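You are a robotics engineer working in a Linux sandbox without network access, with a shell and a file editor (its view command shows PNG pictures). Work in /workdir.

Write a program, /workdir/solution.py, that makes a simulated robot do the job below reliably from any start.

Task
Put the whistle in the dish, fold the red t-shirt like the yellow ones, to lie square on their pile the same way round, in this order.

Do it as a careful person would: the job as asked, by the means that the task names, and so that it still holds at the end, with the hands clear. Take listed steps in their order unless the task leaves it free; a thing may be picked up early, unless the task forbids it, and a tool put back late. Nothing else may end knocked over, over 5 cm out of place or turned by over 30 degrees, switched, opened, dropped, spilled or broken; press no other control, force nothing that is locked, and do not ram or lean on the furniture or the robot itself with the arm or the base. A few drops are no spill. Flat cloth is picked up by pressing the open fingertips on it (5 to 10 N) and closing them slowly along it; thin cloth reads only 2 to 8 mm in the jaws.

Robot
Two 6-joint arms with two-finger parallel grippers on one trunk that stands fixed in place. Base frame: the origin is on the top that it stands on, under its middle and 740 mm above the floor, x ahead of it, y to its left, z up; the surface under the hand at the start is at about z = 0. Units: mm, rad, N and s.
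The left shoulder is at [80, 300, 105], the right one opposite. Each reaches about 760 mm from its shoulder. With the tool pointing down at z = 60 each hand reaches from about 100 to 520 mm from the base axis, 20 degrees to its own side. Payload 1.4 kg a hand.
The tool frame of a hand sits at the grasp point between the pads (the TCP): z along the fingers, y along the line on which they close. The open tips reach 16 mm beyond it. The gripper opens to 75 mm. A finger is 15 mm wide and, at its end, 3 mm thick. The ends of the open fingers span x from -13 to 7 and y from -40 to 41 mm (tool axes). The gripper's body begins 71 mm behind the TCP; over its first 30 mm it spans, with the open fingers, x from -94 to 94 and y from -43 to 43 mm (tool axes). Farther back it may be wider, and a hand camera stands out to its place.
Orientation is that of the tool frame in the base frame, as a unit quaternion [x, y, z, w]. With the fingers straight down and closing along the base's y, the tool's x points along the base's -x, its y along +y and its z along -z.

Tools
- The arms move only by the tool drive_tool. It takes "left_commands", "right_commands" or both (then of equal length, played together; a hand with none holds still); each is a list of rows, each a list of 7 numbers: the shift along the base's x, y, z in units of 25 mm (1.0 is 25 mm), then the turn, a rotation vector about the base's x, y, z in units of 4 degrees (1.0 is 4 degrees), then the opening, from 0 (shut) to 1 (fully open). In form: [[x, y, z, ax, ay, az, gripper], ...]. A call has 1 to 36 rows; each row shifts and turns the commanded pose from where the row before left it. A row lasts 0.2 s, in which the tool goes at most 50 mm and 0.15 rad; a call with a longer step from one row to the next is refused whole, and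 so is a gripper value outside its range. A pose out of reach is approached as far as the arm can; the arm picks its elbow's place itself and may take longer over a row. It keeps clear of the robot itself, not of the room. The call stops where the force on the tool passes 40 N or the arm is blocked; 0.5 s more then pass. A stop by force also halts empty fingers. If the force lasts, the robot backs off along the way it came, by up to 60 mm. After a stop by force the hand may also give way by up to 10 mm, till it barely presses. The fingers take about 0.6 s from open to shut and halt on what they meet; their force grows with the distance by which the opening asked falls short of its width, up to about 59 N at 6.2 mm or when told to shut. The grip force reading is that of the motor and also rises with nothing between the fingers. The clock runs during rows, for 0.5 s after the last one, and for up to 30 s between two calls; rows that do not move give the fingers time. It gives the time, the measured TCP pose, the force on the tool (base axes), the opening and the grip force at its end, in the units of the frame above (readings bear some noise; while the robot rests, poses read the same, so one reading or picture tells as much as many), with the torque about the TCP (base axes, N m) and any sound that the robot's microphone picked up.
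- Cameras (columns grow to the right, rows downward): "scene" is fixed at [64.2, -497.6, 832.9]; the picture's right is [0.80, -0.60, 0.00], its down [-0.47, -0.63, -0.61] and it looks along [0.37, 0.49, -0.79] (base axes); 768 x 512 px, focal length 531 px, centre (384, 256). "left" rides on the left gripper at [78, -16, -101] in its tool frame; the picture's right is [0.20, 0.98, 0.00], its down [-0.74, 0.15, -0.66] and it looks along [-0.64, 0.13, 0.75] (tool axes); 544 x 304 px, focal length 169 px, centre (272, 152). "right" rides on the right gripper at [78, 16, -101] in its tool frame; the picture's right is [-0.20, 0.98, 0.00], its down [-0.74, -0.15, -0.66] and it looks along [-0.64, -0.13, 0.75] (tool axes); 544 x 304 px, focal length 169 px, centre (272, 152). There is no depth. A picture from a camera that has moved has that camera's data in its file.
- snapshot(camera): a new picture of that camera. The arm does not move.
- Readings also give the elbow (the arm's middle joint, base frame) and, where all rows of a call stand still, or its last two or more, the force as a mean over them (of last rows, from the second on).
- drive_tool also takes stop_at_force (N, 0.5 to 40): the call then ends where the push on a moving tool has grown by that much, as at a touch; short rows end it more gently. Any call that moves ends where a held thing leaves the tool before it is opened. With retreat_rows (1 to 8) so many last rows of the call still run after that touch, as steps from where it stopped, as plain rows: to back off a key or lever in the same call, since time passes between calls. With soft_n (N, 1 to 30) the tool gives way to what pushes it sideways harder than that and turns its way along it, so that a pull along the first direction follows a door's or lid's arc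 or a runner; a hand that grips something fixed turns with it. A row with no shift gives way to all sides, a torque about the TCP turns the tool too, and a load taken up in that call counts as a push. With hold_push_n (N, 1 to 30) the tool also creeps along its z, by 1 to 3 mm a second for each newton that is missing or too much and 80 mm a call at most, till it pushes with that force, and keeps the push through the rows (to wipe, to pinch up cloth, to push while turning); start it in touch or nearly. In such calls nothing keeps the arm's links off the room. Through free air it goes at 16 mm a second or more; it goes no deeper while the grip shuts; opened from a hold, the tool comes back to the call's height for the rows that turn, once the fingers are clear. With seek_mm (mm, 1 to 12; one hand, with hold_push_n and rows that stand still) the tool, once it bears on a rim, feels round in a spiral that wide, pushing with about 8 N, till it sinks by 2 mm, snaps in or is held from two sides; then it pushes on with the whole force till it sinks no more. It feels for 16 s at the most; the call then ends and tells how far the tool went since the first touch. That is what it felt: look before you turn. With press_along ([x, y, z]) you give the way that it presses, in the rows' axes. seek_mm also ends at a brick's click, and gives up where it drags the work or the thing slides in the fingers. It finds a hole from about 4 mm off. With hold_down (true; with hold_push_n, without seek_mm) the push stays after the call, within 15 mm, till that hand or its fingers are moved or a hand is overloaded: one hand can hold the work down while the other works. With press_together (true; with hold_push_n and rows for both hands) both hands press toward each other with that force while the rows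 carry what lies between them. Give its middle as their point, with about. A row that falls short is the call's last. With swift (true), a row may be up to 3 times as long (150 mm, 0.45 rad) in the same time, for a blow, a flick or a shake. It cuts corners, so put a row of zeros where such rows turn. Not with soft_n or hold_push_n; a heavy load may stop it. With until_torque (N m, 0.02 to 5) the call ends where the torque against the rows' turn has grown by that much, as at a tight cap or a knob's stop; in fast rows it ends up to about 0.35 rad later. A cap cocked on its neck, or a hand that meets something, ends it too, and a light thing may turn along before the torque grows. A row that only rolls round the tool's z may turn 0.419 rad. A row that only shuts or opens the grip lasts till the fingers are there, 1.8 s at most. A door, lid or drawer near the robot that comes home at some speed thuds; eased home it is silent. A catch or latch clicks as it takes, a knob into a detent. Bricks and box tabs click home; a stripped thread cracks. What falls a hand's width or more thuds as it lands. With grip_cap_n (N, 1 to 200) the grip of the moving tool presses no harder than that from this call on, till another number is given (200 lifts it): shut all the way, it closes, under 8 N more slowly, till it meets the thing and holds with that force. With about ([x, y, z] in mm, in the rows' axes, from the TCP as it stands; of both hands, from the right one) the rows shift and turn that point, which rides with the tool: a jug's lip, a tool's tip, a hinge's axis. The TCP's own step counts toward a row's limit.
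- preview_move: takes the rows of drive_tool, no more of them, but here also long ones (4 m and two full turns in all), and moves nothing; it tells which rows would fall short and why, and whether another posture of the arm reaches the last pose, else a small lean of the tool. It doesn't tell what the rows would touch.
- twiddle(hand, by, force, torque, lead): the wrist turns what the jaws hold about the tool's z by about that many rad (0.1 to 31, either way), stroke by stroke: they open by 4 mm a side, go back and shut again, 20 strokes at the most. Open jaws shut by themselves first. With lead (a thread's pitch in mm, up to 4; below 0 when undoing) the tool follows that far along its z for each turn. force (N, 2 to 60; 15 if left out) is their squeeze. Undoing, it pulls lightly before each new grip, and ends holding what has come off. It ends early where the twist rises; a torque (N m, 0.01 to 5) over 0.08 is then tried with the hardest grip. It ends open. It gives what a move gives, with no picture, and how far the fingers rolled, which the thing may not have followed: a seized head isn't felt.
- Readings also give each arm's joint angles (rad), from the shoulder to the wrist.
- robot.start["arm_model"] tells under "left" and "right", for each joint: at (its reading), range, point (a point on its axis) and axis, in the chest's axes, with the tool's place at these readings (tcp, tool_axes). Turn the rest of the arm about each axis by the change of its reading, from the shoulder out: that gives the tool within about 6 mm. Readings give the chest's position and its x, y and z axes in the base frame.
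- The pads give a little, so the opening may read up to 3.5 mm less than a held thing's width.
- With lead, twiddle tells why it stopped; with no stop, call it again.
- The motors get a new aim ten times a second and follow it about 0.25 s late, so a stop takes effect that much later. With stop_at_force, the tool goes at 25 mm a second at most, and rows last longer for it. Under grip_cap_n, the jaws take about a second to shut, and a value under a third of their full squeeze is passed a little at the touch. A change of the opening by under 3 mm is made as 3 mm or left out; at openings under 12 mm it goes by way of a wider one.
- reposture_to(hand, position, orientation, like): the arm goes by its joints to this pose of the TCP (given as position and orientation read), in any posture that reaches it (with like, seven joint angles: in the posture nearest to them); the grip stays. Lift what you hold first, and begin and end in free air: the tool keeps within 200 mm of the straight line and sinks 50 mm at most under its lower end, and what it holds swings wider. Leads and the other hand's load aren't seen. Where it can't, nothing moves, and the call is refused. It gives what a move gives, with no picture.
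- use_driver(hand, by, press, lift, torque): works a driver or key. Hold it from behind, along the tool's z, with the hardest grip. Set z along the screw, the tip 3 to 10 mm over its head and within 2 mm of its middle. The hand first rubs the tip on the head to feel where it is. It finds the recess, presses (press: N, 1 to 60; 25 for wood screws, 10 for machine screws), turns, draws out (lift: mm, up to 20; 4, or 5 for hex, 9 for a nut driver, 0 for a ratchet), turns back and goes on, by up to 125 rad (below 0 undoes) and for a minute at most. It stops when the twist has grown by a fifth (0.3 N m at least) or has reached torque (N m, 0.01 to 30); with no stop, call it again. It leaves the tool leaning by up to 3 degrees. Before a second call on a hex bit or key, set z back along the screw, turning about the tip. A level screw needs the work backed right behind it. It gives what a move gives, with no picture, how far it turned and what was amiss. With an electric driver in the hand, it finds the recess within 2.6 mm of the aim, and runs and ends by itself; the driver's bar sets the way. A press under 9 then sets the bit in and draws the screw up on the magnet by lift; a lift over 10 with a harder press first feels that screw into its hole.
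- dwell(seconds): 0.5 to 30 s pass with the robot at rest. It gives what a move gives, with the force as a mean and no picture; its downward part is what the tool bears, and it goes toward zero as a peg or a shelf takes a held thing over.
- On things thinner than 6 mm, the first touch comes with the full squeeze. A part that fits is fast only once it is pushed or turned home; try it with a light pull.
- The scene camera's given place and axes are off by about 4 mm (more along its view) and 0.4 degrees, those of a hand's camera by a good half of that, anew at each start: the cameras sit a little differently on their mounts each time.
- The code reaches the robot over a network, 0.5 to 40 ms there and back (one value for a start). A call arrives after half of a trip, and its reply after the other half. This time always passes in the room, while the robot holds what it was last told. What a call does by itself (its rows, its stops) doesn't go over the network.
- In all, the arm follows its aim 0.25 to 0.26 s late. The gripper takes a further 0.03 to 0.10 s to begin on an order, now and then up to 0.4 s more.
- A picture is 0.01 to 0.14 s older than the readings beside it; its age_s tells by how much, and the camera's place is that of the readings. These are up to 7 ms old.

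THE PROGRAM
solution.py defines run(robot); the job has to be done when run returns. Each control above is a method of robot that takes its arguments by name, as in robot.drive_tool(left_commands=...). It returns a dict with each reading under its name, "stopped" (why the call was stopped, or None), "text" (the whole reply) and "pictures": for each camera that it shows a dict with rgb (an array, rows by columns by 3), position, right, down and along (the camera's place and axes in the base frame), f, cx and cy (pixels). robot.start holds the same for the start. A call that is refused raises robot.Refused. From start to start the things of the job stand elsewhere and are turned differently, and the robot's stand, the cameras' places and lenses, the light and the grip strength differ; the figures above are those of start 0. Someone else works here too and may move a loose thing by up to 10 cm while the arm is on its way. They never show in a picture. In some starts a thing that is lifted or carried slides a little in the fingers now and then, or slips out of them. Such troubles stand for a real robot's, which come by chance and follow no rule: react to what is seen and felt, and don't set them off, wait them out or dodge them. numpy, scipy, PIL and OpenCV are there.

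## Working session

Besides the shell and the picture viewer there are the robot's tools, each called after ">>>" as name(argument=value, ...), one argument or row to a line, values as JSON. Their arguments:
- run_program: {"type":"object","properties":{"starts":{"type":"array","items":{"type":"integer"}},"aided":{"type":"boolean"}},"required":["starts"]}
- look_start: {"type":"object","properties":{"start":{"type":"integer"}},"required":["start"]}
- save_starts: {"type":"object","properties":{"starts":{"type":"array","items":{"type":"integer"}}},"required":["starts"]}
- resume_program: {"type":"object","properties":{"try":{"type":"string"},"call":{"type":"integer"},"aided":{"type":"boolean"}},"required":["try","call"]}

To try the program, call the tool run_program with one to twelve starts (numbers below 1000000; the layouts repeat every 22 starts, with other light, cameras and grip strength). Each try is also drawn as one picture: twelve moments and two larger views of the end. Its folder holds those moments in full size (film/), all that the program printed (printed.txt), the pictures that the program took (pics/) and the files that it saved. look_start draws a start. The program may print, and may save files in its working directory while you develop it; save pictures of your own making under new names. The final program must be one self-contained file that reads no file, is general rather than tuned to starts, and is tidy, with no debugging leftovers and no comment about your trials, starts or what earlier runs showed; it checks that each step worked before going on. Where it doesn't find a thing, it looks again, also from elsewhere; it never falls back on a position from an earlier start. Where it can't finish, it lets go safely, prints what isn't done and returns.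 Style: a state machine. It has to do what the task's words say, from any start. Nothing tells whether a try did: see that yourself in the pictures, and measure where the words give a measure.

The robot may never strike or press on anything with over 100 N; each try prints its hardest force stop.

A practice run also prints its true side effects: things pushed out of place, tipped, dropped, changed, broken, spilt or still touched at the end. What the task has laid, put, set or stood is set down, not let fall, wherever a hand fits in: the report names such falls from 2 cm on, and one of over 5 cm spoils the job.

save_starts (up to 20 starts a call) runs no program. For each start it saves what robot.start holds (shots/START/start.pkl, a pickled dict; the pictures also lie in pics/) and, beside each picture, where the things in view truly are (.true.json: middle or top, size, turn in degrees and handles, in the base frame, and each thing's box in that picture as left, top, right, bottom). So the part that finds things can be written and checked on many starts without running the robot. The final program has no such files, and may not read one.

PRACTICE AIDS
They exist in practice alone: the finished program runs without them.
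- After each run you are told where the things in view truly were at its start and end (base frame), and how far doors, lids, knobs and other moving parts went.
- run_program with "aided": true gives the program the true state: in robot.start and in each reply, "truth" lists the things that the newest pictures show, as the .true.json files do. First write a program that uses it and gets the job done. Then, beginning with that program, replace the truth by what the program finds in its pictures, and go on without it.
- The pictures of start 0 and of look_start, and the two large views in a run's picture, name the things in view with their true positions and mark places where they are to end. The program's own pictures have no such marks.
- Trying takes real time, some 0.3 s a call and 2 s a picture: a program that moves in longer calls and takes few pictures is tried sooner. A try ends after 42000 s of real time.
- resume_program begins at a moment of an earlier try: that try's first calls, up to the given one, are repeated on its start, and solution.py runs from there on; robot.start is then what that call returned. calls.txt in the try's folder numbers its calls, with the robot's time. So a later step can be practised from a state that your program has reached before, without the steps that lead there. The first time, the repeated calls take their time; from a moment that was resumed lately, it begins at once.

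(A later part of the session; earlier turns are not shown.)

View /workdir/dev/m0.png

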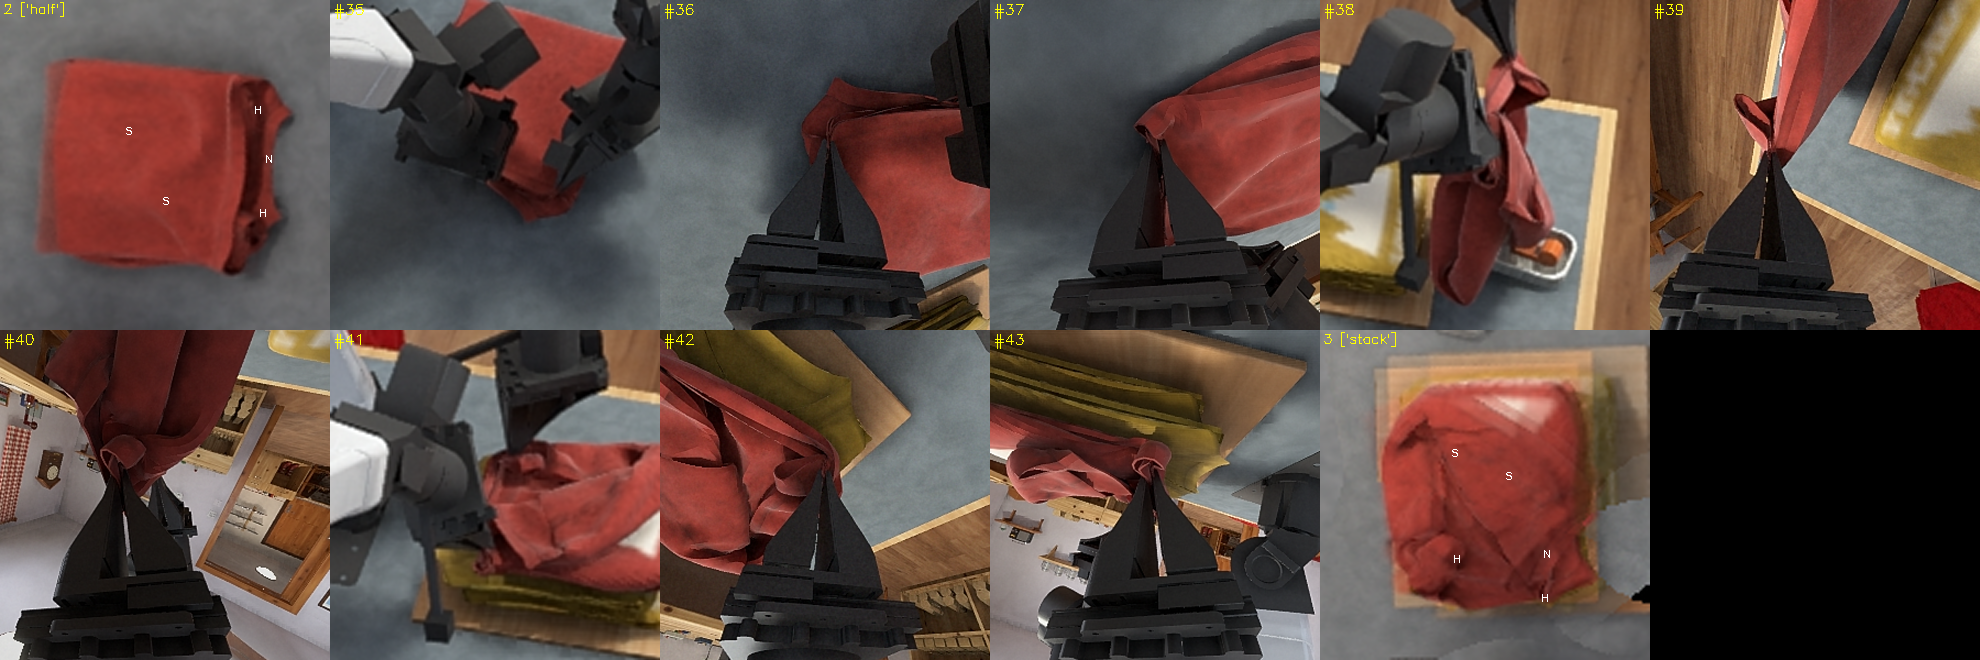

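```bash
cd /workdir && cat src/job.py
```

```text
FOLD_U = 87.0

# A way to hang the shirt from two spots and lay it out again. length: between the hands, at most;
# drop: how far it hangs down; flap: what the left hand turns over at the end.
Lay = namedtuple("Lay", "name spots length drop flap", defaults=(0,))


def pair(left, right):
    return {"left": left, "right": right}


def mirrored(point, origin, normal):
    return point - 2 * normal * ((point - origin) @ normal)


class Job:
    """The state machine. Each state is a method that returns the name of the next one."""

    def __init__(self, robot):
        self.robot = robot
        self.arms = Arms(robot)
        self.plan = self.arms.plan
        self.eyes = Eyes(self.arms)
        self.pile = self.dish = self.whistle = self.held = self.cloth = self.fit = self.choice = None
        self.front = 0.0
        self.history = []
        self.failures = 0
        self.whistle_done = self.shirt_done = False

    def run(self):
        state = "survey"
        for _ in range(MAX_STATES):
            log("STATE", state)
            try:
                state = getattr(self, state)()
            except (Stuck, self.robot.Refused) as trouble:
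                log("TROUBLE", trouble, where())
                self.failures += 1
                state = self.recover()
            if state == "done" or self.failures > 10:
                break
        self.let_go()
        with contextlib.suppress(Stuck, self.robot.Refused):
            self.arms.travel({h: self.arms.parked(h) for h in HANDS})
        if not self.whistle_done:
            print("Not done: the whistle is not in the dish.")
        if not self.shirt_done:
            print("Not done: the red t-shirt does not lie neatly folded on the pile.")

    def recover(self):
        if self.held and self.arms.width("left") > 10 and self.failures < 6:
            return "place_whistle"
        self.let_go()
        return "inspect" if self.whistle_done else "find_whistle" if self.pile else "survey"

    # ---- Looking

    def look(self, lookout=0):
        self.arms.travel({h: Pose(*self.arms.kin[h].forward(q), 0.0 if h == "left" and self.held else 0.3)
                          for h, q in LOOKOUTS[lookout].items()})
        pictures = []
        for camera in ("scene",) + HANDS:
            pictures.append(self.eyes.picture(camera))
            self.eyes.learn(pictures[-1])
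        return pictures

    def table(self):
        return TABLE.points[..., 0] < self.front - 12

    def free_table(self):
        return self.table() & ~self.pile.holds(TABLE.points, 40)

    def around(self, thing):
        return self.free_table() & (norm(TABLE.points - thing.centre) < 190)

    def search(self, find, area, pictures):
        """Find a thing, with more pictures from other places where need be."""
        thing = find(pictures, area) or find(pictures[1:], area)
        for lookout in (3, 2, 0):
            if thing is None:
                more = self.look(lookout)
                pictures = pictures + more
                thing = find(pictures, area) or find(more, area) or find(more[1:], area)
        if thing is None:
            raise Stuck("a thing is not in sight")
        return thing

    def keep_off(self):
        self.plan.blocks = [self.pile._replace(half=self.pile.half + 12, top=PILE_TOP + 5), self.dish]

    def left_limit(self):
        """How far to the left the shirt may be spread."""
        return min(self.pile.corners()[:, 1].min() - 45, self.dish.corners()[:, 1].min() - 25, 60)

    def survey(self):
        self.eyes.learn(self.eyes.picture("scene"))
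        pictures = self.look(0) + self.look(1)
        self.front = front_edge(pictures)
        self.pile = self.search(find_pile, self.table(), pictures)
        log("pile", self.pile, "front", self.front, variant(self))
        return "find_whistle"

    # ---- Moving

    def reading(self, hand, point):
        """What the hand's position reads when it truly is at this point."""
        return point - self.eyes.error(hand, point)

    def stop(self, points, azimuths, leans=None):
        """Poses with the shut fingertips at these points."""
        tips = {h: self.plan.within_reach(h, self.reading(h, p)) for h, p in points.items()}
        return {h: Pose.from_tip(p, self.plan.easy(h, p, azimuths[h], (leans or {}).get(h, 0)), 0.0) for h, p in tips.items()}

    def rehearse(self, poses):
        """Hover over poses that the hands are to reach later, to see how far off their readings are there."""
        self.arms.hover({h: p._replace(grip=0.3) for h, p in poses.items()}, 45)
        for hand in poses:
            picture = self.eyes.picture(hand)
            log("  rehearse", hand, picture.trust, self.eyes.error(hand, self.arms.pose(hand).position))

    def lower(self, hands):
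        """Bring what these hands hold down to the table, clear of the pile and the dish."""
        start = {h: self.arms.aim[h] for h in hands}
        points = {h: at_height(self.whistle.centre, 6) if self.held else at_height(p.tip, 25) for h, p in start.items()}
        if not self.held:
            shift = Y * max(max(p[1] for p in points.values()) - self.left_limit() + 60, 0)
            points = {h: p - shift for h, p in points.items()}
        azimuths = {h: self.arms.joints(h)[0] - self.arms.joints(h)[5] for h in hands}
        above = {h: at_height(p, max(start[h].tip[2] * 0.8, 100)) for h, p in points.items()}
        self.arms.move(*self.plan.track(start, [self.stop(above, azimuths), self.stop(points, azimuths)]), by_joints=True)

    def let_go(self):
        """Lower what the hands may hold, open them and lift them clear."""
        arms = self.arms
        for hands in (HANDS, ["right"], ["left"]):
            arms.settle(hands)
            holding = [h for h in hands if arms.grip[h] == 0 and arms.width(h) > 1 and arms.aim[h].tip[2] > 75]
            with contextlib.suppress(Stuck, self.robot.Refused):
                if holding:
                    self.lower(holding)
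            busy = [h for h in hands if arms.grip[h] == 0 or arms.aim[h].tip[2] < 65]
            with contextlib.suppress(Stuck, self.robot.Refused):
                if busy:
                    arms.release(busy, 0.45)
        self.held = None

    # ---- The whistle

    def close_look(self, find, thing, grip, distance):
        """Hover by a thing with the left hand until its camera shows the thing where it was expected."""
        for _ in range(4):
            point = self.reading("left", thing.centre) + 24 * UP
            axes = self.plan.astride("left", point, thing.yaw, self.held and self.held.axes)
            self.arms.hover({"left": Pose(point - axes @ vec(18, 0, distance), axes, grip)}, 0, 50)
            area, pictures = self.around(thing), [self.eyes.picture("left")]
            found = find(pictures, area) or find(pictures + [self.eyes.picture("scene")], area)
            log("close", thing, found)
            if found and norm(found.centre - thing.centre) < 25 and abs(wrap(found.yaw - thing.yaw, np.pi)) < 0.35:
                return found
            before, thing = thing, found or self.search(find, self.free_table(), self.look(1))
            if not found and norm(thing.centre - before.centre) < 12:
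                return thing
        raise Stuck("a thing does not stay put")

    def touch_down(self, thing, z, grip):
        """Lower the left hand over a thing to this height, and on until it touches."""
        arms = self.arms
        point = thing.centre - self.eyes.error("left", arms.pose("left").position) + z * UP
        pose = Pose(point, self.plan.astride("left", point, thing.yaw, self.held and self.held.axes), grip)
        arms.hover({"left": pose}, 42, 50)
        arms.move({"left": pose._replace(position=point + 24 * UP)}, pace=(10, 0.14))
        arms.arrive({"left": arms.aim["left"]})
        arms.move({"left": arms.aim["left"]._replace(position=arms.aim["left"].position - 19 * UP)}, pace=(10, 0.14))
        arms.play([{"left": arms.aim["left"]}] * 7, hold_push_n=3, press_along=[0, 0, -1])
        arms.settle(["left"], 6.0)

    def find_whistle(self):
        pictures = self.look(1)
        self.dish = self.search(find_dish, self.free_table(), pictures)
        self.whistle = self.search(find_whistle, self.free_table(), pictures)
        self.keep_off()
        log("whistle", self.whistle, "dish", self.dish)
        self.whistle_done = self.dish.holds(self.whistle.centre, -14)
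        if not self.whistle_done:
            return "pick_whistle"
        self.failures = 0
        return "done" if self.shirt_done else "inspect"

    def pick_whistle(self):
        arms = self.arms
        self.whistle = self.close_look(find_whistle, self.whistle, 0.65, 95)
        self.touch_down(self.whistle, 16, 0.65)
        arms.move(arms.shifted(["left"], 3 * UP))
        arms.play([{"left": arms.aim["left"]._replace(grip=0.0)}], grip_cap_n=20)
        if not 10 < arms.width("left") < 30:
            arms.release(["left"], 0.65)
            raise Stuck("the whistle is not in the jaws")
        self.held = arms.pose("left")
        arms.move(arms.shifted(["left"], 35 * UP), pace=(20, 0.14))
        return "place_whistle"

    def place_whistle(self):
        self.dish = self.close_look(find_dish, self.dish, 0.0, 150)
        self.arms.check_hold(["left"])
        self.touch_down(self.dish, self.held.position[2] + 4, 0.0)
        self.held = None
        self.arms.release(["left"], 0.42)
        return "find_whistle"

    # ---- Spreading the shirt

    def inspect(self):
        """Look at the shirt and choose the next step."""
        last = self.history[-1] if self.history and self.failures < 3 else None
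        pictures = self.look(0)
        self.cloth = Cloth(View(pictures, 6))
        for lookout in (1, 2):
            if self.cloth.hidden > (0.02 if last in ("first side", "second side", "half") else 0.08):
                pictures += self.look(lookout)
                self.cloth = Cloth(View(pictures, 6))
        self.pile = find_pile(pictures, self.table()) or self.pile
        self.dish = find_dish(pictures, self.around(self.dish)) or self.dish
        self.keep_off()
        self.fit = max((Fit(self.cloth, shape) for shape in SHAPES), key=lambda fit: fit.score)
        dump(self, pictures)
        if last == "half" and self.squared(214, 22, 218):
            return "stack"
        if last == "second side" and self.squared(425, 30, 203):
            return "fold_in_half"
        if last == "first side" and self.half_folded():
            return "fold_second_side"
        if len(self.history) >= MAX_ACTIONS:
            return "done"
        for self.choice in self.lays(last):
            if self.can_lay(self.choice):
                return "lay"
        return "drag_out"

    def did(self, name):
        self.history.append(name)
        self.failures = 0
        return "inspect"

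    def spot(self, edge, inward=None, depth=27, **how):
        inward = self.cloth.inward(edge) if inward is None else inward
        return Spot.edge(edge + (depth + 4 * (self.failures % 3)) * inward, bearing(inward), **how)

    def corner(self, place, outward):
        """The spot for the cloth's corner near a place of the fitted shape."""
        return self.spot(self.cloth.extreme(self.fit.rotation @ unit((*outward, 0)), self.fit.place(vec(*place, 0))))

    def edge(self, place):
        return self.spot(self.cloth.nearest_edge(self.fit.place(vec(*place, 0))))

    def hem_corner(self):
        """The spot for the far hem corner, taken from the side."""
        return self.spot(self.cloth.nearest_edge(self.fit.place(vec(150, -24, 0))), -self.fit.rotation[:, 0], 22,
                         play=0.3, tilt=0.15)

    def lays(self, last):
        """Ways to go on from how the shirt lies, the best first."""
        fit, cloth = self.fit, self.cloth
        shape = fit.shape if fit.score > (0.25 if last == "sleeves" else 0.42) and last else None
        twice = self.history[-2:] == [last] * 2
        if shape is SIDEWAYS and cloth.face_up and fit.score > 0.74:
            hem, shoulder = self.hem_corner(), Spot.pinch(fit.place(vec(FOLD_U, -378, 0)), bearing(fit.rotation[:, 0]), 0.3)
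            yield Lay("first side", pair(hem, shoulder), (hem.point - shoulder.point) @ fit.rotation[:, 1] + 6, 340, 112)
        if shape is SIDEWAYS and not cloth.face_up and not twice:
            for place in ((82, -412), (110, -397)):
                yield Lay("side", pair(self.corner((150, 0), (1, 1)), self.edge(place)), 385, 350)
        if shape is SIDEWAYS:
            yield Lay("diagonal", pair(self.corner((-125, 0), (-1, 1)), self.corner((248, -310), (1, -0.2))), 480, 295)
        if shape is HEM_LEFT:
            for place in ((268, -295), (255, -325), (240, -355)):
                yield Lay("side", pair(self.corner((0, 0), (-0.3, 1)), self.edge(place)), 390, 345)
        if shape is BY_SLEEVES:
            yield Lay("diagonal", pair(self.corner((335, 150), (1, 1)), self.corner((0, -238), (-0.2, -1))), 480, 295)
        if last == "ends" or (shape is HEM_RIGHT and last != "sleeves"):
            tips = cloth.extreme(unit((-0.4, 1, 0))), cloth.extreme(unit((1, -0.3 if shape is HEM_RIGHT else 0.25, 0)))
            if norm(tips[0] - tips[1]) > 300:
                yield Lay("sleeves", pair(*map(self.spot, tips)), 480, 355)
        if last == "drag":
            tips = cloth.ends()
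            if norm(tips[0] - tips[1]) > (410 if twice else 450):
                yield Lay("ends", pair(*map(self.spot, tips)), 480, 330)

    def lay_ends(self, lay, length):
        """Where the hands come down."""
        y = min(self.left_limit() - 30, -25 if lay.flap else np.inf)
        x = 60 + np.sqrt(max(120 ** 2 - (y - length + 300) ** 2, (88 if lay.flap else 68) ** 2))
        return pair(vec(x - 0.25 * lay.flap, y, 14 + 0.3 * lay.flap), vec(x, y - length, 14))

    def lay_tops(self, lay, ends, x):
        """Where the hands hold the shirt so that it hangs free and straight."""
        return {h: vec(x, p[1], lay.drop + 52 + 0.54 * lay.flap * (h == "left")) for h, p in ends.items()}

    def plan_grasps(self, spots, *later):
        self.plan.errors.update({h: self.eyes.error(h, s.point) for h, s in spots.items()})
        return self.plan.grasps({h: s._replace(point=self.reading(h, s.point)) for h, s in spots.items()}, *later)

    def plan_lift(self, lay):
        span = lay.spots["left"].point - lay.spots["right"].point
        swing = wrap(np.pi / 2 - bearing(span))
        ends = self.lay_ends(lay, lay.length)
        slack = max(lay.length - norm(span), 0) / 2
        tops = {h: self.lay_tops(lay, ends, 422)[h] + vec(0, sign * slack, 15) for h, sign in pair(-1, 1).items()}
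        grasps, cost = self.plan_grasps(lay.spots, tops, swing)
        stops = self.plan.track({h: g.pose for h, g in grasps.items()}, [
            self.stop({h: at_height(lay.spots[h].point * (1 - s) + tops[h] * s, 14 + (tops[h][2] - 14) * rise) for h in HANDS},
                      {h: grasps[h].azimuth + swing * s for h in HANDS})
< truncated lines 313-324 >
...   return cost < 3.5

    def grasp(self, grasps, height=60):
        """Hover, correct the aim by the hands' cameras, make sure that the shirt still lies there, and take it."""
        aimed = {h: self.eyes.error(h, at_height(g.pose.position, 0)) for h, g in grasps.items()}
        self.arms.hover({h: g.pose for h, g in grasps.items()}, height)
        for hand, grasp in grasps.items():
            view = View([self.eyes.picture(hand)], 6)
            near = view.seen & (norm(TABLE.points - grasp.pose.position) < 130) & (np.abs(self.cloth.depth) > 22)
            wrong = near & (view.red != self.cloth.mask) & ~TABLE.grown(self.cloth.print, 15)
            shift = aimed[hand] - self.eyes.error(hand, self.arms.pose(hand).position)
            log("  aim", hand, shift.round(), "wrong", round(wrong.sum() / max(near.sum(), 1), 2), near.sum())
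            if wrong.sum() > 0.25 * near.sum() > 50 and not self.failures:
                raise Stuck("the shirt has moved")
            grasps[hand] = grasp._replace(pose=grasp.pose._replace(position=grasp.pose.position + shift))
        self.arms.take(grasps)

    def lift(self, stops, pace):
        self.arms.play(self.arms.path(stops[0], by_joints=True), slack=80)
        self.arms.settle(stops[0])
        self.arms.move(*stops[1:], pace=pace, by_joints=True)
        self.arms.check_hold(stops[0])

    def span(self):
        left, right = (self.arms.pose(h).tip for h in HANDS)
        return norm(left + self.eyes.error("left", left) - right - self.eyes.error("right", right))

    def stretch(self, length):
        """Part the hands until the cloth is taut or this long. Returns how far apart they can be."""
        arms = self.arms
        while (before := self.span()) < length - 8:
            step = min((length - before) / 2, 13)
            arms.move({h: arms.aim[h]._replace(position=arms.aim[h].position + sign * step * Y)
                       for h, sign in pair(1, -1).items()})
            pull = (arms.read("right", "force") - arms.read("left", "force"))[1] / 2
            if pull > 8 or self.span() - before < 2 or (pull > 2.4 and self.span() - before < 1.5 * step):
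                return self.span() - 8
        return min(self.span(), length)

    def lay(self):
        """Hang the shirt from two points and draw it toward the robot while it comes down."""
        arms, lay = self.arms, self.choice
        grasps, stops, azimuths, _ = self.plan_lift(lay)
        self.grasp(grasps)
        self.lift(stops, (70, 0.25))
        length = lay.length if lay.flap else self.stretch(lay.length)
        ends = self.lay_ends(lay, length)
        tops = self.lay_tops(lay, ends, ends["right"][0] + lay.drop + 84)
        x = min(self.front + 44, *(self.plan.within_reach(h, p)[0] for h, p in tops.items()))
        tops = self.lay_tops(lay, ends, x)
        log("lay", length, ends, tops)
        stops = [self.stop({h: p + (tops[h] - p) * s for h, p in ends.items()}, azimuths) for s in (1, 0.75, 0.5, 0.25, 0)]
        if lay.flap:
            stops += [self.stop({**ends, "left": ends["left"] + lay.flap * vec(ahead, 0, up)}, azimuths, {"left": 0.8 * ahead * Y})
                      for ahead, up in ((0.4, 0.12), (0.8, -0.05), (1, -0.3))]
        stops = self.plan.track(arms.aim, stops)
        rows = arms.path(stops[0], pace=(48, 0.2), by_joints=True)
        rows += rows[-1:] * 4
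        arms.play(rows + arms.through(stops[1:], rows[-1], pace=(55, 0.22), by_joints=True))
        arms.check_hold(HANDS)
        arms.release(HANDS, brushes={"left": X} if lay.flap else {})
        return self.did(lay.name)

    def drag_spots(self):
        """Where one hand may take the shirt, the best first: a loose end, else anywhere inside its outline."""
        cloth = self.cloth
        beside = self.table() & ~self.pile.holds(TABLE.points, 55) & ~self.dish.holds(TABLE.points, 35)
        if self.failures < 2:
            if not self.history:
                tip = cloth.extreme(Y)
            else:
                tip = cloth.ends()[0] if self.history[-1] == "drag" else cloth.extreme(X)
            if TABLE.sample(beside, tip[None]):
                yield self.spot(tip, play=1.0)
        for area, z in ((beside, 0), (self.pile.holds(TABLE.points, -30), PILE_TOP)):
            depth = np.minimum(cloth.depth, self.front - 35 - TABLE.points[..., 0]) * area
            inner = TABLE.points[depth > np.clip(depth.max() - 5, 15, 28)]
            for k in range(4 if len(inner) else 0):
                way = heading(2.0 * (len(self.history) + self.failures + k))
                yield Spot.pinch(at_height(inner[(inner @ way).argmax()], z))

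    def plan_drag(self):
        top = vec(335, self.left_limit() - 90, 555)
        end = top - vec(5, 520, 531)
        for spot in self.drag_spots():
            up = [at_height(spot.point * (1 - s) + top * s, z + spot.point[2] * (1 - s))
                  for s, z in ((0, 65), (0.1, 205), (0.4, 390), (1, top[2]))]
            try:
                grasps, cost = self.plan_grasps({"right": spot}, {"right": top})
                if cost < 3.5:
                    return grasps, self.plan.track({"right": grasps["right"].pose}, [
                        self.stop({"right": p}, {"right": grasps["right"].azimuth})
                        for p in up + [top + (end - top) * s for s in (0.25, 0.5, 0.75, 1)]])
            except Stuck:
                continue
        raise Stuck("the shirt is out of reach")

    def drag_out(self):
        """Lift the shirt by one point and lay it out in a line, so that a far corner comes to its end."""
        grasps, stops = self.plan_drag()
        self.grasp(grasps, 100)
        self.lift(stops[:4], (90, 0.28))
        self.arms.move(*stops[4:], pace=(65, 0.25), by_joints=True)
        self.arms.check_hold(["right"])
        self.arms.release(["right"], 0.45)
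        return self.did("drag")

    # ---- Folding

    def first_fold(self):
        """A point of the folded edge, the direction across the shirt, and how far in the collar's middle lies."""
        fit = self.fit
        near = [self.cloth.extreme(-fit.rotation[:, 0], fit.place(vec(-FOLD_U, y, 0)), 60) for y in (-340, -50)]
        across = np.cross(unit(near[1] - near[0]), UP)
        return near[0], across, (fit.place(vec(0, -412, 0)) - near[0]) @ across

    def half_folded(self):
        if self.fit.shape is not SIDEWAYS or self.cloth.face_up:
            return False
        edge, across, collar = self.first_fold()
        hem = (self.fit.place(vec(150, 0, 0)) - edge) @ across
        log("first fold: collar", collar, "hem", hem, self.cloth.area)
        return self.fit.score > 0.68 and abs(collar - FOLD_U) < 22 and abs(hem - 150 - FOLD_U) < 35

    def squared(self, length, tolerance, widest):
        """Whether the shirt is a tidy rectangle of this length and of the pile's width."""
        box = self.cloth.box(np.pi / 2)
        log("squared", box, self.cloth.excess(box), self.cloth.cover(box))
        return (abs(2 * box.half[0] - length) < tolerance and 160 < 2 * box.half[1] < widest
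                and self.cloth.excess(box).max() < 24 and self.cloth.cover(box) > 0.9)

    def dragged(self, drag):
        """How far the shirt's trailing end has truly come in a drag by about so much."""
        view, way = View([self.eyes.picture("scene")], 6), unit(drag)
        tail = (np.abs(self.cloth.depth) < 25) & ((TABLE.points - self.cloth.extreme(-way)) @ way < 70)
        misses = Grid((-35, -45), (36, 46), 2.5).points.reshape(-1, 3)
        seen = TABLE.sample(view.seen * np.where(view.red, 1, -1), TABLE.points[tail] + drag + misses[:, None])
        agreement = (seen * np.where(self.cloth.mask[tail], 1, -1)).sum(axis=1) / (np.abs(seen).sum(axis=1) + 200)
        log("dragged", drag, misses[(agreement - norm(misses) / 800).argmax()], agreement.max(), np.abs(seen).mean())
        return drag + misses[(agreement - norm(misses) / 800).argmax()]

    def turn_over(self, spots, goals, drag=0 * X):
        """Carry two spots of an edge in an arc to their goals, like the page of a book; drag the shirt first."""
        onward = unit(sum(goals[h] - s.point for h, s in spots.items()) * vec(1, 1, 0))
        spans = {h: (goals[h] - s.point) @ onward for h, s in spots.items()}

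        def stop(grasps, angle, shift):
            share = np.interp(angle, (0.6, 2.6), (0, 1))
            return self.stop({h: goals[h] + shift - span * onward * (1 + np.cos(angle)) / 2
                              + min(0.45 * span, 150) * np.sin(angle) * UP for h, span in spans.items()},
                             {h: g.azimuth + share * flip_roll(g.azimuth, onward) for h, g in grasps.items()},
                             dict.fromkeys(HANDS, 0.85 * share * np.cross(UP, onward)))

        def route(grasps, moved):
            pull, steps = drag + 16 * unit(drag), int(np.ceil(norm(drag) / 45))
            places = [(0.6, min(k / steps, 1) * pull) for k in range(steps + 2)] if steps else [(0.6, drag)]
            places += [(0.6 + (np.pi - 0.6) * s, pull + (moved - pull) * s) for s in np.linspace(0, 1, 9)[1:]]
            return self.plan.track({h: g.pose for h, g in grasps.items()}, [stop(grasps, *place) for place in places])

        later = ({h: p + drag for h, p in goals.items()}, 0.0, onward)
        self.rehearse(route(self.plan_grasps(spots, *later)[0], drag)[-1])
        grasps, cost = self.plan_grasps(spots, *later)
        self.grasp(grasps)
        stops = route(grasps, drag)
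        log("turn", [s.point.round() for s in spots.values()], goals, drag, cost, self.plan.risk(stops))
        poses([{h: g.pose for h, g in grasps.items()}] + stops)
        self.lift(stops[:-8] if drag.any() else stops, (35, 0.2))
        if drag.any():
            stops = route(grasps, self.dragged(drag))
            peek(self)
            self.arms.move(*stops[-8:], pace=(35, 0.2), by_joints=True)
            self.arms.check_hold(HANDS)
        self.arms.arrive(stops[-1])
        peek(self)
        self.arms.release(HANDS, brushes=dict.fromkeys(HANDS, onward))

    def fold_second_side(self):
        edge, across, collar = self.first_fold()
        width = np.clip(2 * collar, 168, 176) + 8
        spots = pair(self.hem_corner(), self.spot(self.cloth.nearest_edge(self.fit.place(vec(236, -291, 0))),
                                                  self.fit.rotation @ heading(np.pi + 0.3), 23, play=0.3, tilt=0.3))
        goals = {h: mirrored(s.point, edge + width * across, across) + 15 * UP for h, s in spots.items()}
        goals["left"] -= 10 * across
        self.turn_over(spots, goals)
        return self.did("second side")

    def fold_in_half(self):
        """Draw the strip to the left by its hem, into the reach of both hands, and lay the hem on the shoulders."""
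        box = self.cloth.box(np.pi / 2)
        along, sides = heading(box.yaw), pair(heading(box.yaw - np.pi / 2), heading(box.yaw + np.pi / 2))
        spots = {h: Spot(self.cloth.inside_corner(along, side, 22, 21), bearing(-along - 0.2 * side), 0.25, 44.0, 0.28)
                 for h, side in sides.items()}
        goals = {h: box.centre - (box.half[0] - 31) * along + (box.half[1] - SPREAD) * side + 20 * UP for h, side in sides.items()}
        self.turn_over(spots, goals, along * max(min(self.pile.corners()[:, 1].min() - 38, 90) - box.centre[1], 0))
        return self.did("half")

    def stack(self):
        """Lift the folded shirt by collar and hem, hang it behind the pile and draw it onto it toward the robot."""
        arms, box = self.arms, self.cloth.box(np.pi / 2)
        along, start = heading(box.yaw), self.cloth.collar(box) + DEPTH * heading(box.yaw)
        offsets = pair(64 * heading(box.yaw - np.pi / 2), 64 * heading(box.yaw + np.pi / 2))
        spots = pair(Spot(start + offsets["left"], box.yaw + 0.65, 0.65, 62.0, 0.28), Spot(start + offsets["right"], box.yaw - 0.1, 0.3, 62.0, 0.28))
        hang = box.half[0] - box.local(start)[0] + 6
        pile = self.pile = self.search(find_pile, self.table(), self.look(1))
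        out, swing = heading(pile.yaw), wrap(pile.yaw + np.pi - box.yaw)
        edge = pile.centre + FOLDED_HALF[0] * out - box.local(start)[1] * np.cross(UP, out) + pile.top * UP
        end = edge + (box.half[0] + 5 - hang - FOLDED_HALF[0]) * out + 16 * UP

        def stop(grasps, centre, swung, flipped):
            return self.stop({h: centre + turn(swing * swung * UP) @ offset * PART for h, offset in offsets.items()},
                             {h: g.azimuth + swing * swung + flip_roll(g.azimuth, along) * flipped for h, g in grasps.items()},
                             dict.fromkeys(HANDS, 1.4 * np.cross(out, UP) * max(flipped - 0.5, 0)))

        def route(grasps):
            top, over = start + 0.7 * hang * along + (hang + 85) * UP, edge + 50 * out + (hang + 30) * UP
            places = [(start + (top - start) * vec(s * s, s * s, s), 0, s / 2) for s in (0.2, 0.45, 0.7, 1)]
            places += [(top + (over - top) * s, min(1.25 * s, 1), 0.5) for s in (0.2, 0.4, 0.6, 0.8, 1)]
            first, last = edge - 20 * out + (hang - 35) * UP, end + 25 * out + 12 * UP
            places += [(first + 70 * out + 8 * UP, 1, 0.5)]
            places += [(first + (last - first) * s, 1, 0.6 + 0.4 * s) for s in np.linspace(0, 1, 5)] + [(end, 1, 1)]
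            return self.plan.track({h: g.pose for h, g in grasps.items()}, [stop(grasps, *place) for place in places])

        later = ({h: end + turn(swing * UP) @ offset for h, offset in offsets.items()}, swing, along)
        self.rehearse(route(self.plan_grasps(spots, *later)[0])[-1])
        grasps, cost = self.plan_grasps(spots, *later)
        self.grasp(grasps)
        stops = route(grasps)
        log("stack", [s.point.round() for s in spots.values()], hang, pile, end, cost, self.plan.risk(stops))
        poses([{h: g.pose for h, g in grasps.items()}] + stops)
        peek(self)
        self.lift(stops[:10], (35, 0.2))
        arms.arrive(stops[9])
        peek(self)
        arms.move(*stops[10:], pace=(28, 0.2), by_joints=True)
        arms.check_hold(HANDS)
        arms.arrive(stops[-1])
        peek(self)
        arms.release(HANDS)
        self.did("stack")
        return "check_pile"

    def check_pile(self):
        pictures = self.look(1) + self.look(3)
        cloth = self.cloth = Cloth(View(pictures, PILE_TOP + 6))
        box = cloth.box(self.pile.yaw)
        misses = np.abs(self.pile.local(box.corners())[:, :2]) - FOLDED_HALF
        log("ON PILE", box, self.pile, misses, cloth.excess(box), cloth.cover(box), cloth.face_up)
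        dump(self, pictures, PILE_TOP + 6)
        self.shirt_done = (cloth.face_up and np.abs(misses).max() < 22 and cloth.excess(box).max() < 16
                           and cloth.cover(box) > 0.92)
        if STOP_ON_PILE and not self.shirt_done: return "done"  # DEV
        return "find_whistle" if self.shirt_done else "inspect"


def run(robot):
    Job(Traced(robot)).run()
```

```bash
cd /workdir && cat src/base.py src/motion.py
```

```text
import contextlib
from collections import namedtuple

import cv2
import numpy as np
from scipy import ndimage, optimize
from scipy.spatial.transform import Rotation

HANDS = ("left", "right")
X, Y, UP = np.eye(3)
OPEN_MM, TIP_MM = 75.0, 16.0


def vec(*values):
    return np.array(values, float)


def at_height(point, z):
    return vec(point[0], point[1], z)


def norm(v):
    return np.linalg.norm(v, axis=-1)


def unit(v):
    return np.asarray(v, float) / max(norm(v), 1e-9)


def heading(angle):
    return np.stack([np.cos(angle), np.sin(angle), np.zeros_like(angle, float)], axis=-1)


def bearing(v):
    return np.arctan2(v[..., 1], v[..., 0])


def wrap(angle, period=2 * np.pi):
    return (angle + period / 2) % period - period / 2


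def other(hand):
    return "left" if hand == "right" else "right"


def turn(rotvec):
    return Rotation.from_rotvec(rotvec).as_matrix()


def turn_between(r0, r1):
    return Rotation.from_matrix(r1 @ r0.T).as_rotvec()


def tool_frame(azimuth, lean=0.0):
    """Fingers down, leaning toward the azimuth and closing across it."""
    angles = np.stack(np.broadcast_arrays(azimuth, np.pi - lean), axis=-1)
    return Rotation.from_euler("ZY", angles).as_matrix()


def gap(centres, radii, other_centres, other_radii):
    """Least distance between two sets of balls; leading axes are kept."""
    distances = norm(centres[..., :, None, :] - other_centres[..., None, :, :])
    return (distances - radii[:, None] - other_radii).min(axis=(-1, -2))


class Kinematics:
    """One arm: yaw, three parallel pitch joints, wrist swing and tool roll. Takes stacks of poses."""

    UPPER, FORE, WRIST, BEND = 264.0, 252.2, 74.0, 0.2402
    SHOULDER = (20.0, 105.0)
    TOOL = vec(44.0, 0.0, 166.3)
    # Balls that stand for the arm: on its base (height), on its links (link, along it, outward) and on the hand (tool frame).
    BASE_BALLS = {30: 45, 65: 45}
    LINK_BALLS = {(0, 0, 0): 50, (0, 53, 0): 45, (0, 106, 0): 42, (0, 158, 0): 42, (0, 211, 0): 44, (0, 264, 0): 52,
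                  (1, 35, 45): 54, (1, 88, 41): 39, (1, 140, 26): 37, (1, 200, 12): 45, (1, 253, 0): 46,
                  (2, 52, 63): 34, (2, 80, 69): 33, (2, 71, 0): 40}
    HAND_BALLS = {(-44, 0, -128): 33, (-54, 5, -92): 38, (-76, 22, -70): 23, (-76, -22, -70): 23, (-18, 22, -70): 23,
                  (-18, -22, -70): 23, (84, 18, -107): 20, (45, 11, -115): 14, (12, 6, -122): 14,
                  (-25, 0, -38): 28, (-3, 0, 0): 15}
    RADII = vec(*BASE_BALLS.values(), *LINK_BALLS.values(), *HAND_BALLS.values())

    def __init__(self, hand, model):
        self.sign = -1.0 if hand == "left" else 1.0
        self.base = at_height(model["point"][0], 0.0)
        limits = np.delete(np.array(model["range"]), 2, axis=0)
        limits[0] = np.sort(self.sign * limits[0])
        limits[2, 0] = self.BEND + 0.4
        limits[4] -= np.pi / 2
        self.low, self.high = limits.T

    def from_readings(self, angles):
        q = np.delete(np.array(angles, float), 2)
        q[4] -= np.pi / 2
        q[[0, 4, 5]] *= self.sign
        return q

    def links(self, q):
        """Shoulder, elbow, wrist, swing joint and TCP, and the tool's axes."""
        yaw, lift, elbow, wrist, swing, roll = np.moveaxis(q, -1, 0)
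        out = heading(yaw)
        points = [self.base + self.SHOULDER[0] * out + self.SHOULDER[1] * UP]
        pitches = (lift, lift + elbow - self.BEND, lift + elbow + wrist)
        for length, pitch in zip((self.UPPER, self.FORE, self.WRIST), pitches):
            points.append(points[-1] + length * (np.sin(pitch)[..., None] * out + np.cos(pitch)[..., None] * UP))
        axes = (turn(yaw[..., None] * UP)
                @ Rotation.from_euler("YXZ", np.stack([pitches[2], swing, roll], axis=-1)).as_matrix())
        return points + [points[-1] + axes @ self.TOOL], axes

    def forward(self, q):
        points, axes = self.links(q)
        return points[-1], axes

    def inverse(self, position, axes):
        """Joint angles for a pose, and their least margin to the limits (< 0: out of reach)."""
        swing = position - axes @ self.TOOL - self.base
        yaw = bearing(swing)
        out = np.einsum("...i,...ij->...j", heading(yaw), axes)
        side = np.einsum("...i,...ij->...j", heading(yaw + np.pi / 2), axes)
        pitch = wrap(np.arctan2(out[..., 2], axes[..., 2, 2]) - 0.75 * np.pi) + 0.75 * np.pi
        r = norm(swing[..., :2]) - self.SHOULDER[0] - self.WRIST * np.sin(pitch)
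        z = swing[..., 2] - self.SHOULDER[1] - self.WRIST * np.cos(pitch)
        cosine = (r * r + z * z - self.UPPER ** 2 - self.FORE ** 2) / (2 * self.UPPER * self.FORE)
        elbow = np.arccos(np.clip(cosine, -1, 1))
        lift = np.arctan2(r, z) - np.arctan2(self.FORE * np.sin(elbow), self.UPPER + self.FORE * np.cos(elbow))
        q = np.stack([yaw, lift, elbow + self.BEND, pitch - lift - elbow - self.BEND,
                      -np.arcsin(np.clip(side[..., 2], -1, 1)), np.arctan2(side[..., 0], side[..., 1])], axis=-1)
        margin = np.minimum(q - self.low, self.high - q).min(axis=-1) - np.maximum(cosine - 1, 0)
        return q, np.minimum(margin, norm(swing[..., :2]) / 300)

    def azimuth(self, position):
        return bearing(position - self.base)

    def balls(self, q):
        """Centres of balls of RADII that stand for the arm, from its base to the fingertips."""
        points, axes = self.links(q)
        ways = [(b - a) / norm(b - a)[..., None] for a, b in zip(points, points[1:4])]
        backs = [np.cross(way, heading(q[..., 0] + np.pi / 2)) for way in ways]
        return np.stack([0 * points[0] + self.base + z * UP for z in self.BASE_BALLS]
                        + [points[k] + along * ways[k] + out * backs[k] for k, along, out in self.LINK_BALLS]
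                        + [points[-1] + axes @ vec(x, self.sign * y, z) for x, y, z in self.HAND_BALLS], axis=-2)


# Joint angles from which the hand cameras overlook the table: the first pair suits the shirt, the second the pile and the dish.
LOOKOUTS = ({"left": vec(0.19, 0.05, 0.91, 1.38, 0.93, -1.7), "right": vec(-1.25, -0.16, 1.25, 1.38, -0.39, 1.66)},
            {"left": vec(0.45, 0.08, 1.05, 1.32, 0.63, -1.65), "right": vec(-0.13, -0.16, 1.49, 1.32, -0.68, 1.43)},
            {"left": vec(-0.3, -0.2, 1.1, 1.38, 0.5, -1.5), "right": vec(-1.6, -0.3, 1.3, 1.38, -0.2, 1.6)},
            {"left": vec(-0.04, -0.18, 1.1, 1.33, -0.15, 1.65), "right": vec(-0.26, -0.23, 1.18, 1.31, 0.09, 1.72)})


class Arms:
    """Plays paths of tool poses on both arms and keeps the newest readings."""

    LINE, QUICK = (48.0, 0.14), (100.0, 0.3)

    def __init__(self, robot):
        self.robot = robot
        self.readings = robot.start
        self.plan = Planner(robot.start["arm_model"])
        self.kin = self.plan.kin
        self.grip = {h: min(self.width(h) / OPEN_MM, 1.0) for h in HANDS}
        self.aim = {h: self.pose(h) for h in HANDS}

    def read(self, hand, name):
        return np.array(self.readings[f"{hand}_{name}"], float)

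    def width(self, hand):
        return float(self.read(hand, "gripper_width"))

    def pose(self, hand):
        axes = Rotation.from_quat(self.read(hand, "orientation")).as_matrix()
        return Pose(self.read(hand, "position"), axes, self.grip[hand])

    def joints(self, hand):
        return self.kin[hand].from_readings(self.read(hand, "joint angles"))

    def path(self, goals, start=None, pace=LINE, by_joints=False):
        """Rows of poses that take the hands to their goals together."""
        start = start or self.aim

        def poses(hand, count):
            a, b, kin = start[hand], goals[hand], self.kin[hand]
            shares = np.arange(count + 1) / count
            if by_joints:
                qa, qb = kin.inverse(*a[:2])[0], kin.inverse(*b[:2])[0]
                return [Pose(*kin.forward(qa + (qb - qa) * s), b.grip) for s in shares]
            swing = turn_between(a.axes, b.axes)
            return [Pose(a.position + (b.position - a.position) * s, turn(swing * s) @ a.axes, b.grip)
                    for s in shares]

        count = 1
        while True:
            tracks = {h: poses(h, count) for h in goals}
            excess = max(max(norm(b.position - a.position) / pace[0],
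                             norm(turn_between(a.axes, b.axes)) / pace[1])
                         for track in tracks.values() for a, b in zip(track, track[1:]))
            if excess <= 1:
                return [{h: tracks[h][k] for h in goals} for k in range(1, count + 1)]
            count = max(count + 1, int(count * excess))

    def through(self, stops, start=None, **how):
        """One path through several sets of goals."""
        rows = []
        for goals in stops:
            rows += self.path(goals, rows[-1] if rows else start, **how)
        return rows

    def commands(self, rows, start):
        result = {}
        for hand in rows[0]:
            track = [start[hand]] + [row[hand] for row in rows]
            result[f"{hand}_commands"] = [
                [*map(float, (b.position - a.position) / 25),
                 *map(float, np.degrees(turn_between(a.axes, b.axes)) / 4), float(b.grip)]
                for a, b in zip(track, track[1:])]
        return result

    def settle(self, hands, sunk=0.0):
        """Take the measured poses as the ones aimed at, or as lying so far over them."""
        self.aim.update(self.shifted(hands, -sunk * UP))

    def play(self, rows, slack=45.0, **options):
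        for first in range(0, len(rows), 36):
            part = rows[first:first + 36]
            commands = self.commands(part, self.aim)
            steps = np.abs(np.concatenate(list(commands.values())))
            long = norm(steps[:, :3]).max() > 1.98 or norm(steps[:, 3:6]).max() > 2.1
            self.readings = self.robot.drive_tool(**commands, **options, **({"swift": True} if long else {}))
            self.aim.update(part[-1])
            self.grip.update({h: p.grip for h, p in part[-1].items()})
            short = any(norm(self.pose(h).position - p.position) > slack for h, p in part[-1].items())
            if self.readings["stopped"] or short:
                self.settle(part[-1])
                raise Stuck(self.readings["stopped"] or "a hand fell short of its goal")

    def move(self, *stops, **how):
        self.play(self.through(stops, **how))

    def arrive(self, goals):
        """Make up for what the soft joints have left the hands short of their goals."""
        for _ in range(2):
            misses = {h: goal.tip - self.pose(h).tip for h, goal in goals.items()}
            if max(map(norm, misses.values())) > 4:
                self.move({h: self.aim[h]._replace(position=self.aim[h].position + np.clip(0.9 * miss, -14, 14))
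                           for h, miss in misses.items()}, pace=(8, 0.14))

    def shifted(self, hands, shift, grip=None):
        poses = {h: self.pose(h) for h in hands}
        return {h: Pose(p.position + shift, p.axes, p.grip if grip is None else grip) for h, p in poses.items()}

    def parked(self, hand):
        return Pose(*self.kin[hand].forward(LOOKOUTS[0][hand]), self.grip[hand])

    def travel(self, *stops):
        """Through free air by the joints: both arms together or, where that is safer, one after the other."""
        alone = {h: [{h: stop[h]} for stop in stops] for h in stops[0]}
        routes, costed = [[stops]], []
        for h in alone if len(alone) == 2 else ():
            routes += [[alone[h], alone[other(h)]], [[{h: self.parked(h)}], alone[other(h)], alone[h]]]
        for route in routes:
            legs, rows = [], [self.aim]
            for leg in route:
                legs.append(self.through(leg, rows[-1], pace=self.QUICK, by_joints=True))
                rows += [{**rows[-1], **row} for row in legs[-1]]
            costed.append((self.plan.risk(rows) + 0.4 * len(route), legs))
        for leg in min(costed, key=lambda entry: entry[0])[1]:
            self.play(leg)
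        self.settle(alone)

    def hover(self, poses, height, descent=90):
        """Bring the hands to so far over these poses, from above."""
        self.travel(*self.plan.track(poses, [{h: p._replace(position=p.position + z * UP) for h, p in poses.items()}
                                             for z in sorted({height, height + descent})])[::-1])

    def take(self, grasps, push=6):
        """Set the fingertips down and close them along the table."""
        down = {h: g.pose for h, g in grasps.items()}
        rows = self.path({h: p._replace(position=p.position + 22 * UP) for h, p in down.items()}, pace=(25, 0.14))
        self.play(rows + self.path(down, rows[-1], pace=(8.1, 0.14)), slack=50)
        slides = 5 if any(norm(g.slide) > 5 for g in grasps.values()) else 0
        shares = [(0, 0)] * 7 + [(k / slides, 0) for k in range(1, slides + 1)] + [(1, k / 4) for k in (1, 2, 3, 4, 4)]
        self.play([{h: Pose(down[h].position + slid * g.slide + shut * (g.follow + g.pose.axes[:, 0]),
                            down[h].axes, g.pose.grip * (1 - shut)) for h, g in grasps.items()}
                   for slid, shut in shares], slack=70, hold_push_n=push, press_along=[0, 0, -1], grip_cap_n=200)
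        self.settle(grasps, 12.0)
        self.check_hold(grasps)

    def check_hold(self, hands):
        if min(self.width(h) for h in hands) < 0.75:
            raise Stuck("a hand is empty")

    def release(self, hands, grip=0.3, brushes=()):
        """Open a little, draw the fingers out along their length or brush the cloth's edge flat with them, and rise."""
        start = {h: self.aim[h]._replace(grip=grip) for h in hands}
        rows = [{h: p._replace(position=p.position - 0.6 * k * p.axes[:, 2]) for h, p in start.items()} for k in (1, 2, 3, 4)]
        away = {h: 38 * brushes[h] + 9 * UP if h in brushes else -30 * p.axes[:, 2] for h, p in start.items()}
        stops = self.plan.track(start, [{h: p._replace(position=p.position + away[h] + up * UP + self.outward(h, p) * share)
                                         for h, p in start.items()} for up, share in ((0, 0.4), (55, 1))])
        self.play(rows + self.through(stops, rows[-1], pace=(30, 0.2), by_joints=True), slack=80)
        self.settle(hands)

    def outward(self, hand, pose):
        """The shift that takes a hand out of the cramped ring round its arm's base."""
        reach = (pose.position - self.kin[hand].base) * vec(1, 1, 0)
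        return unit(reach) * max(160 - norm(reach), 0)
```

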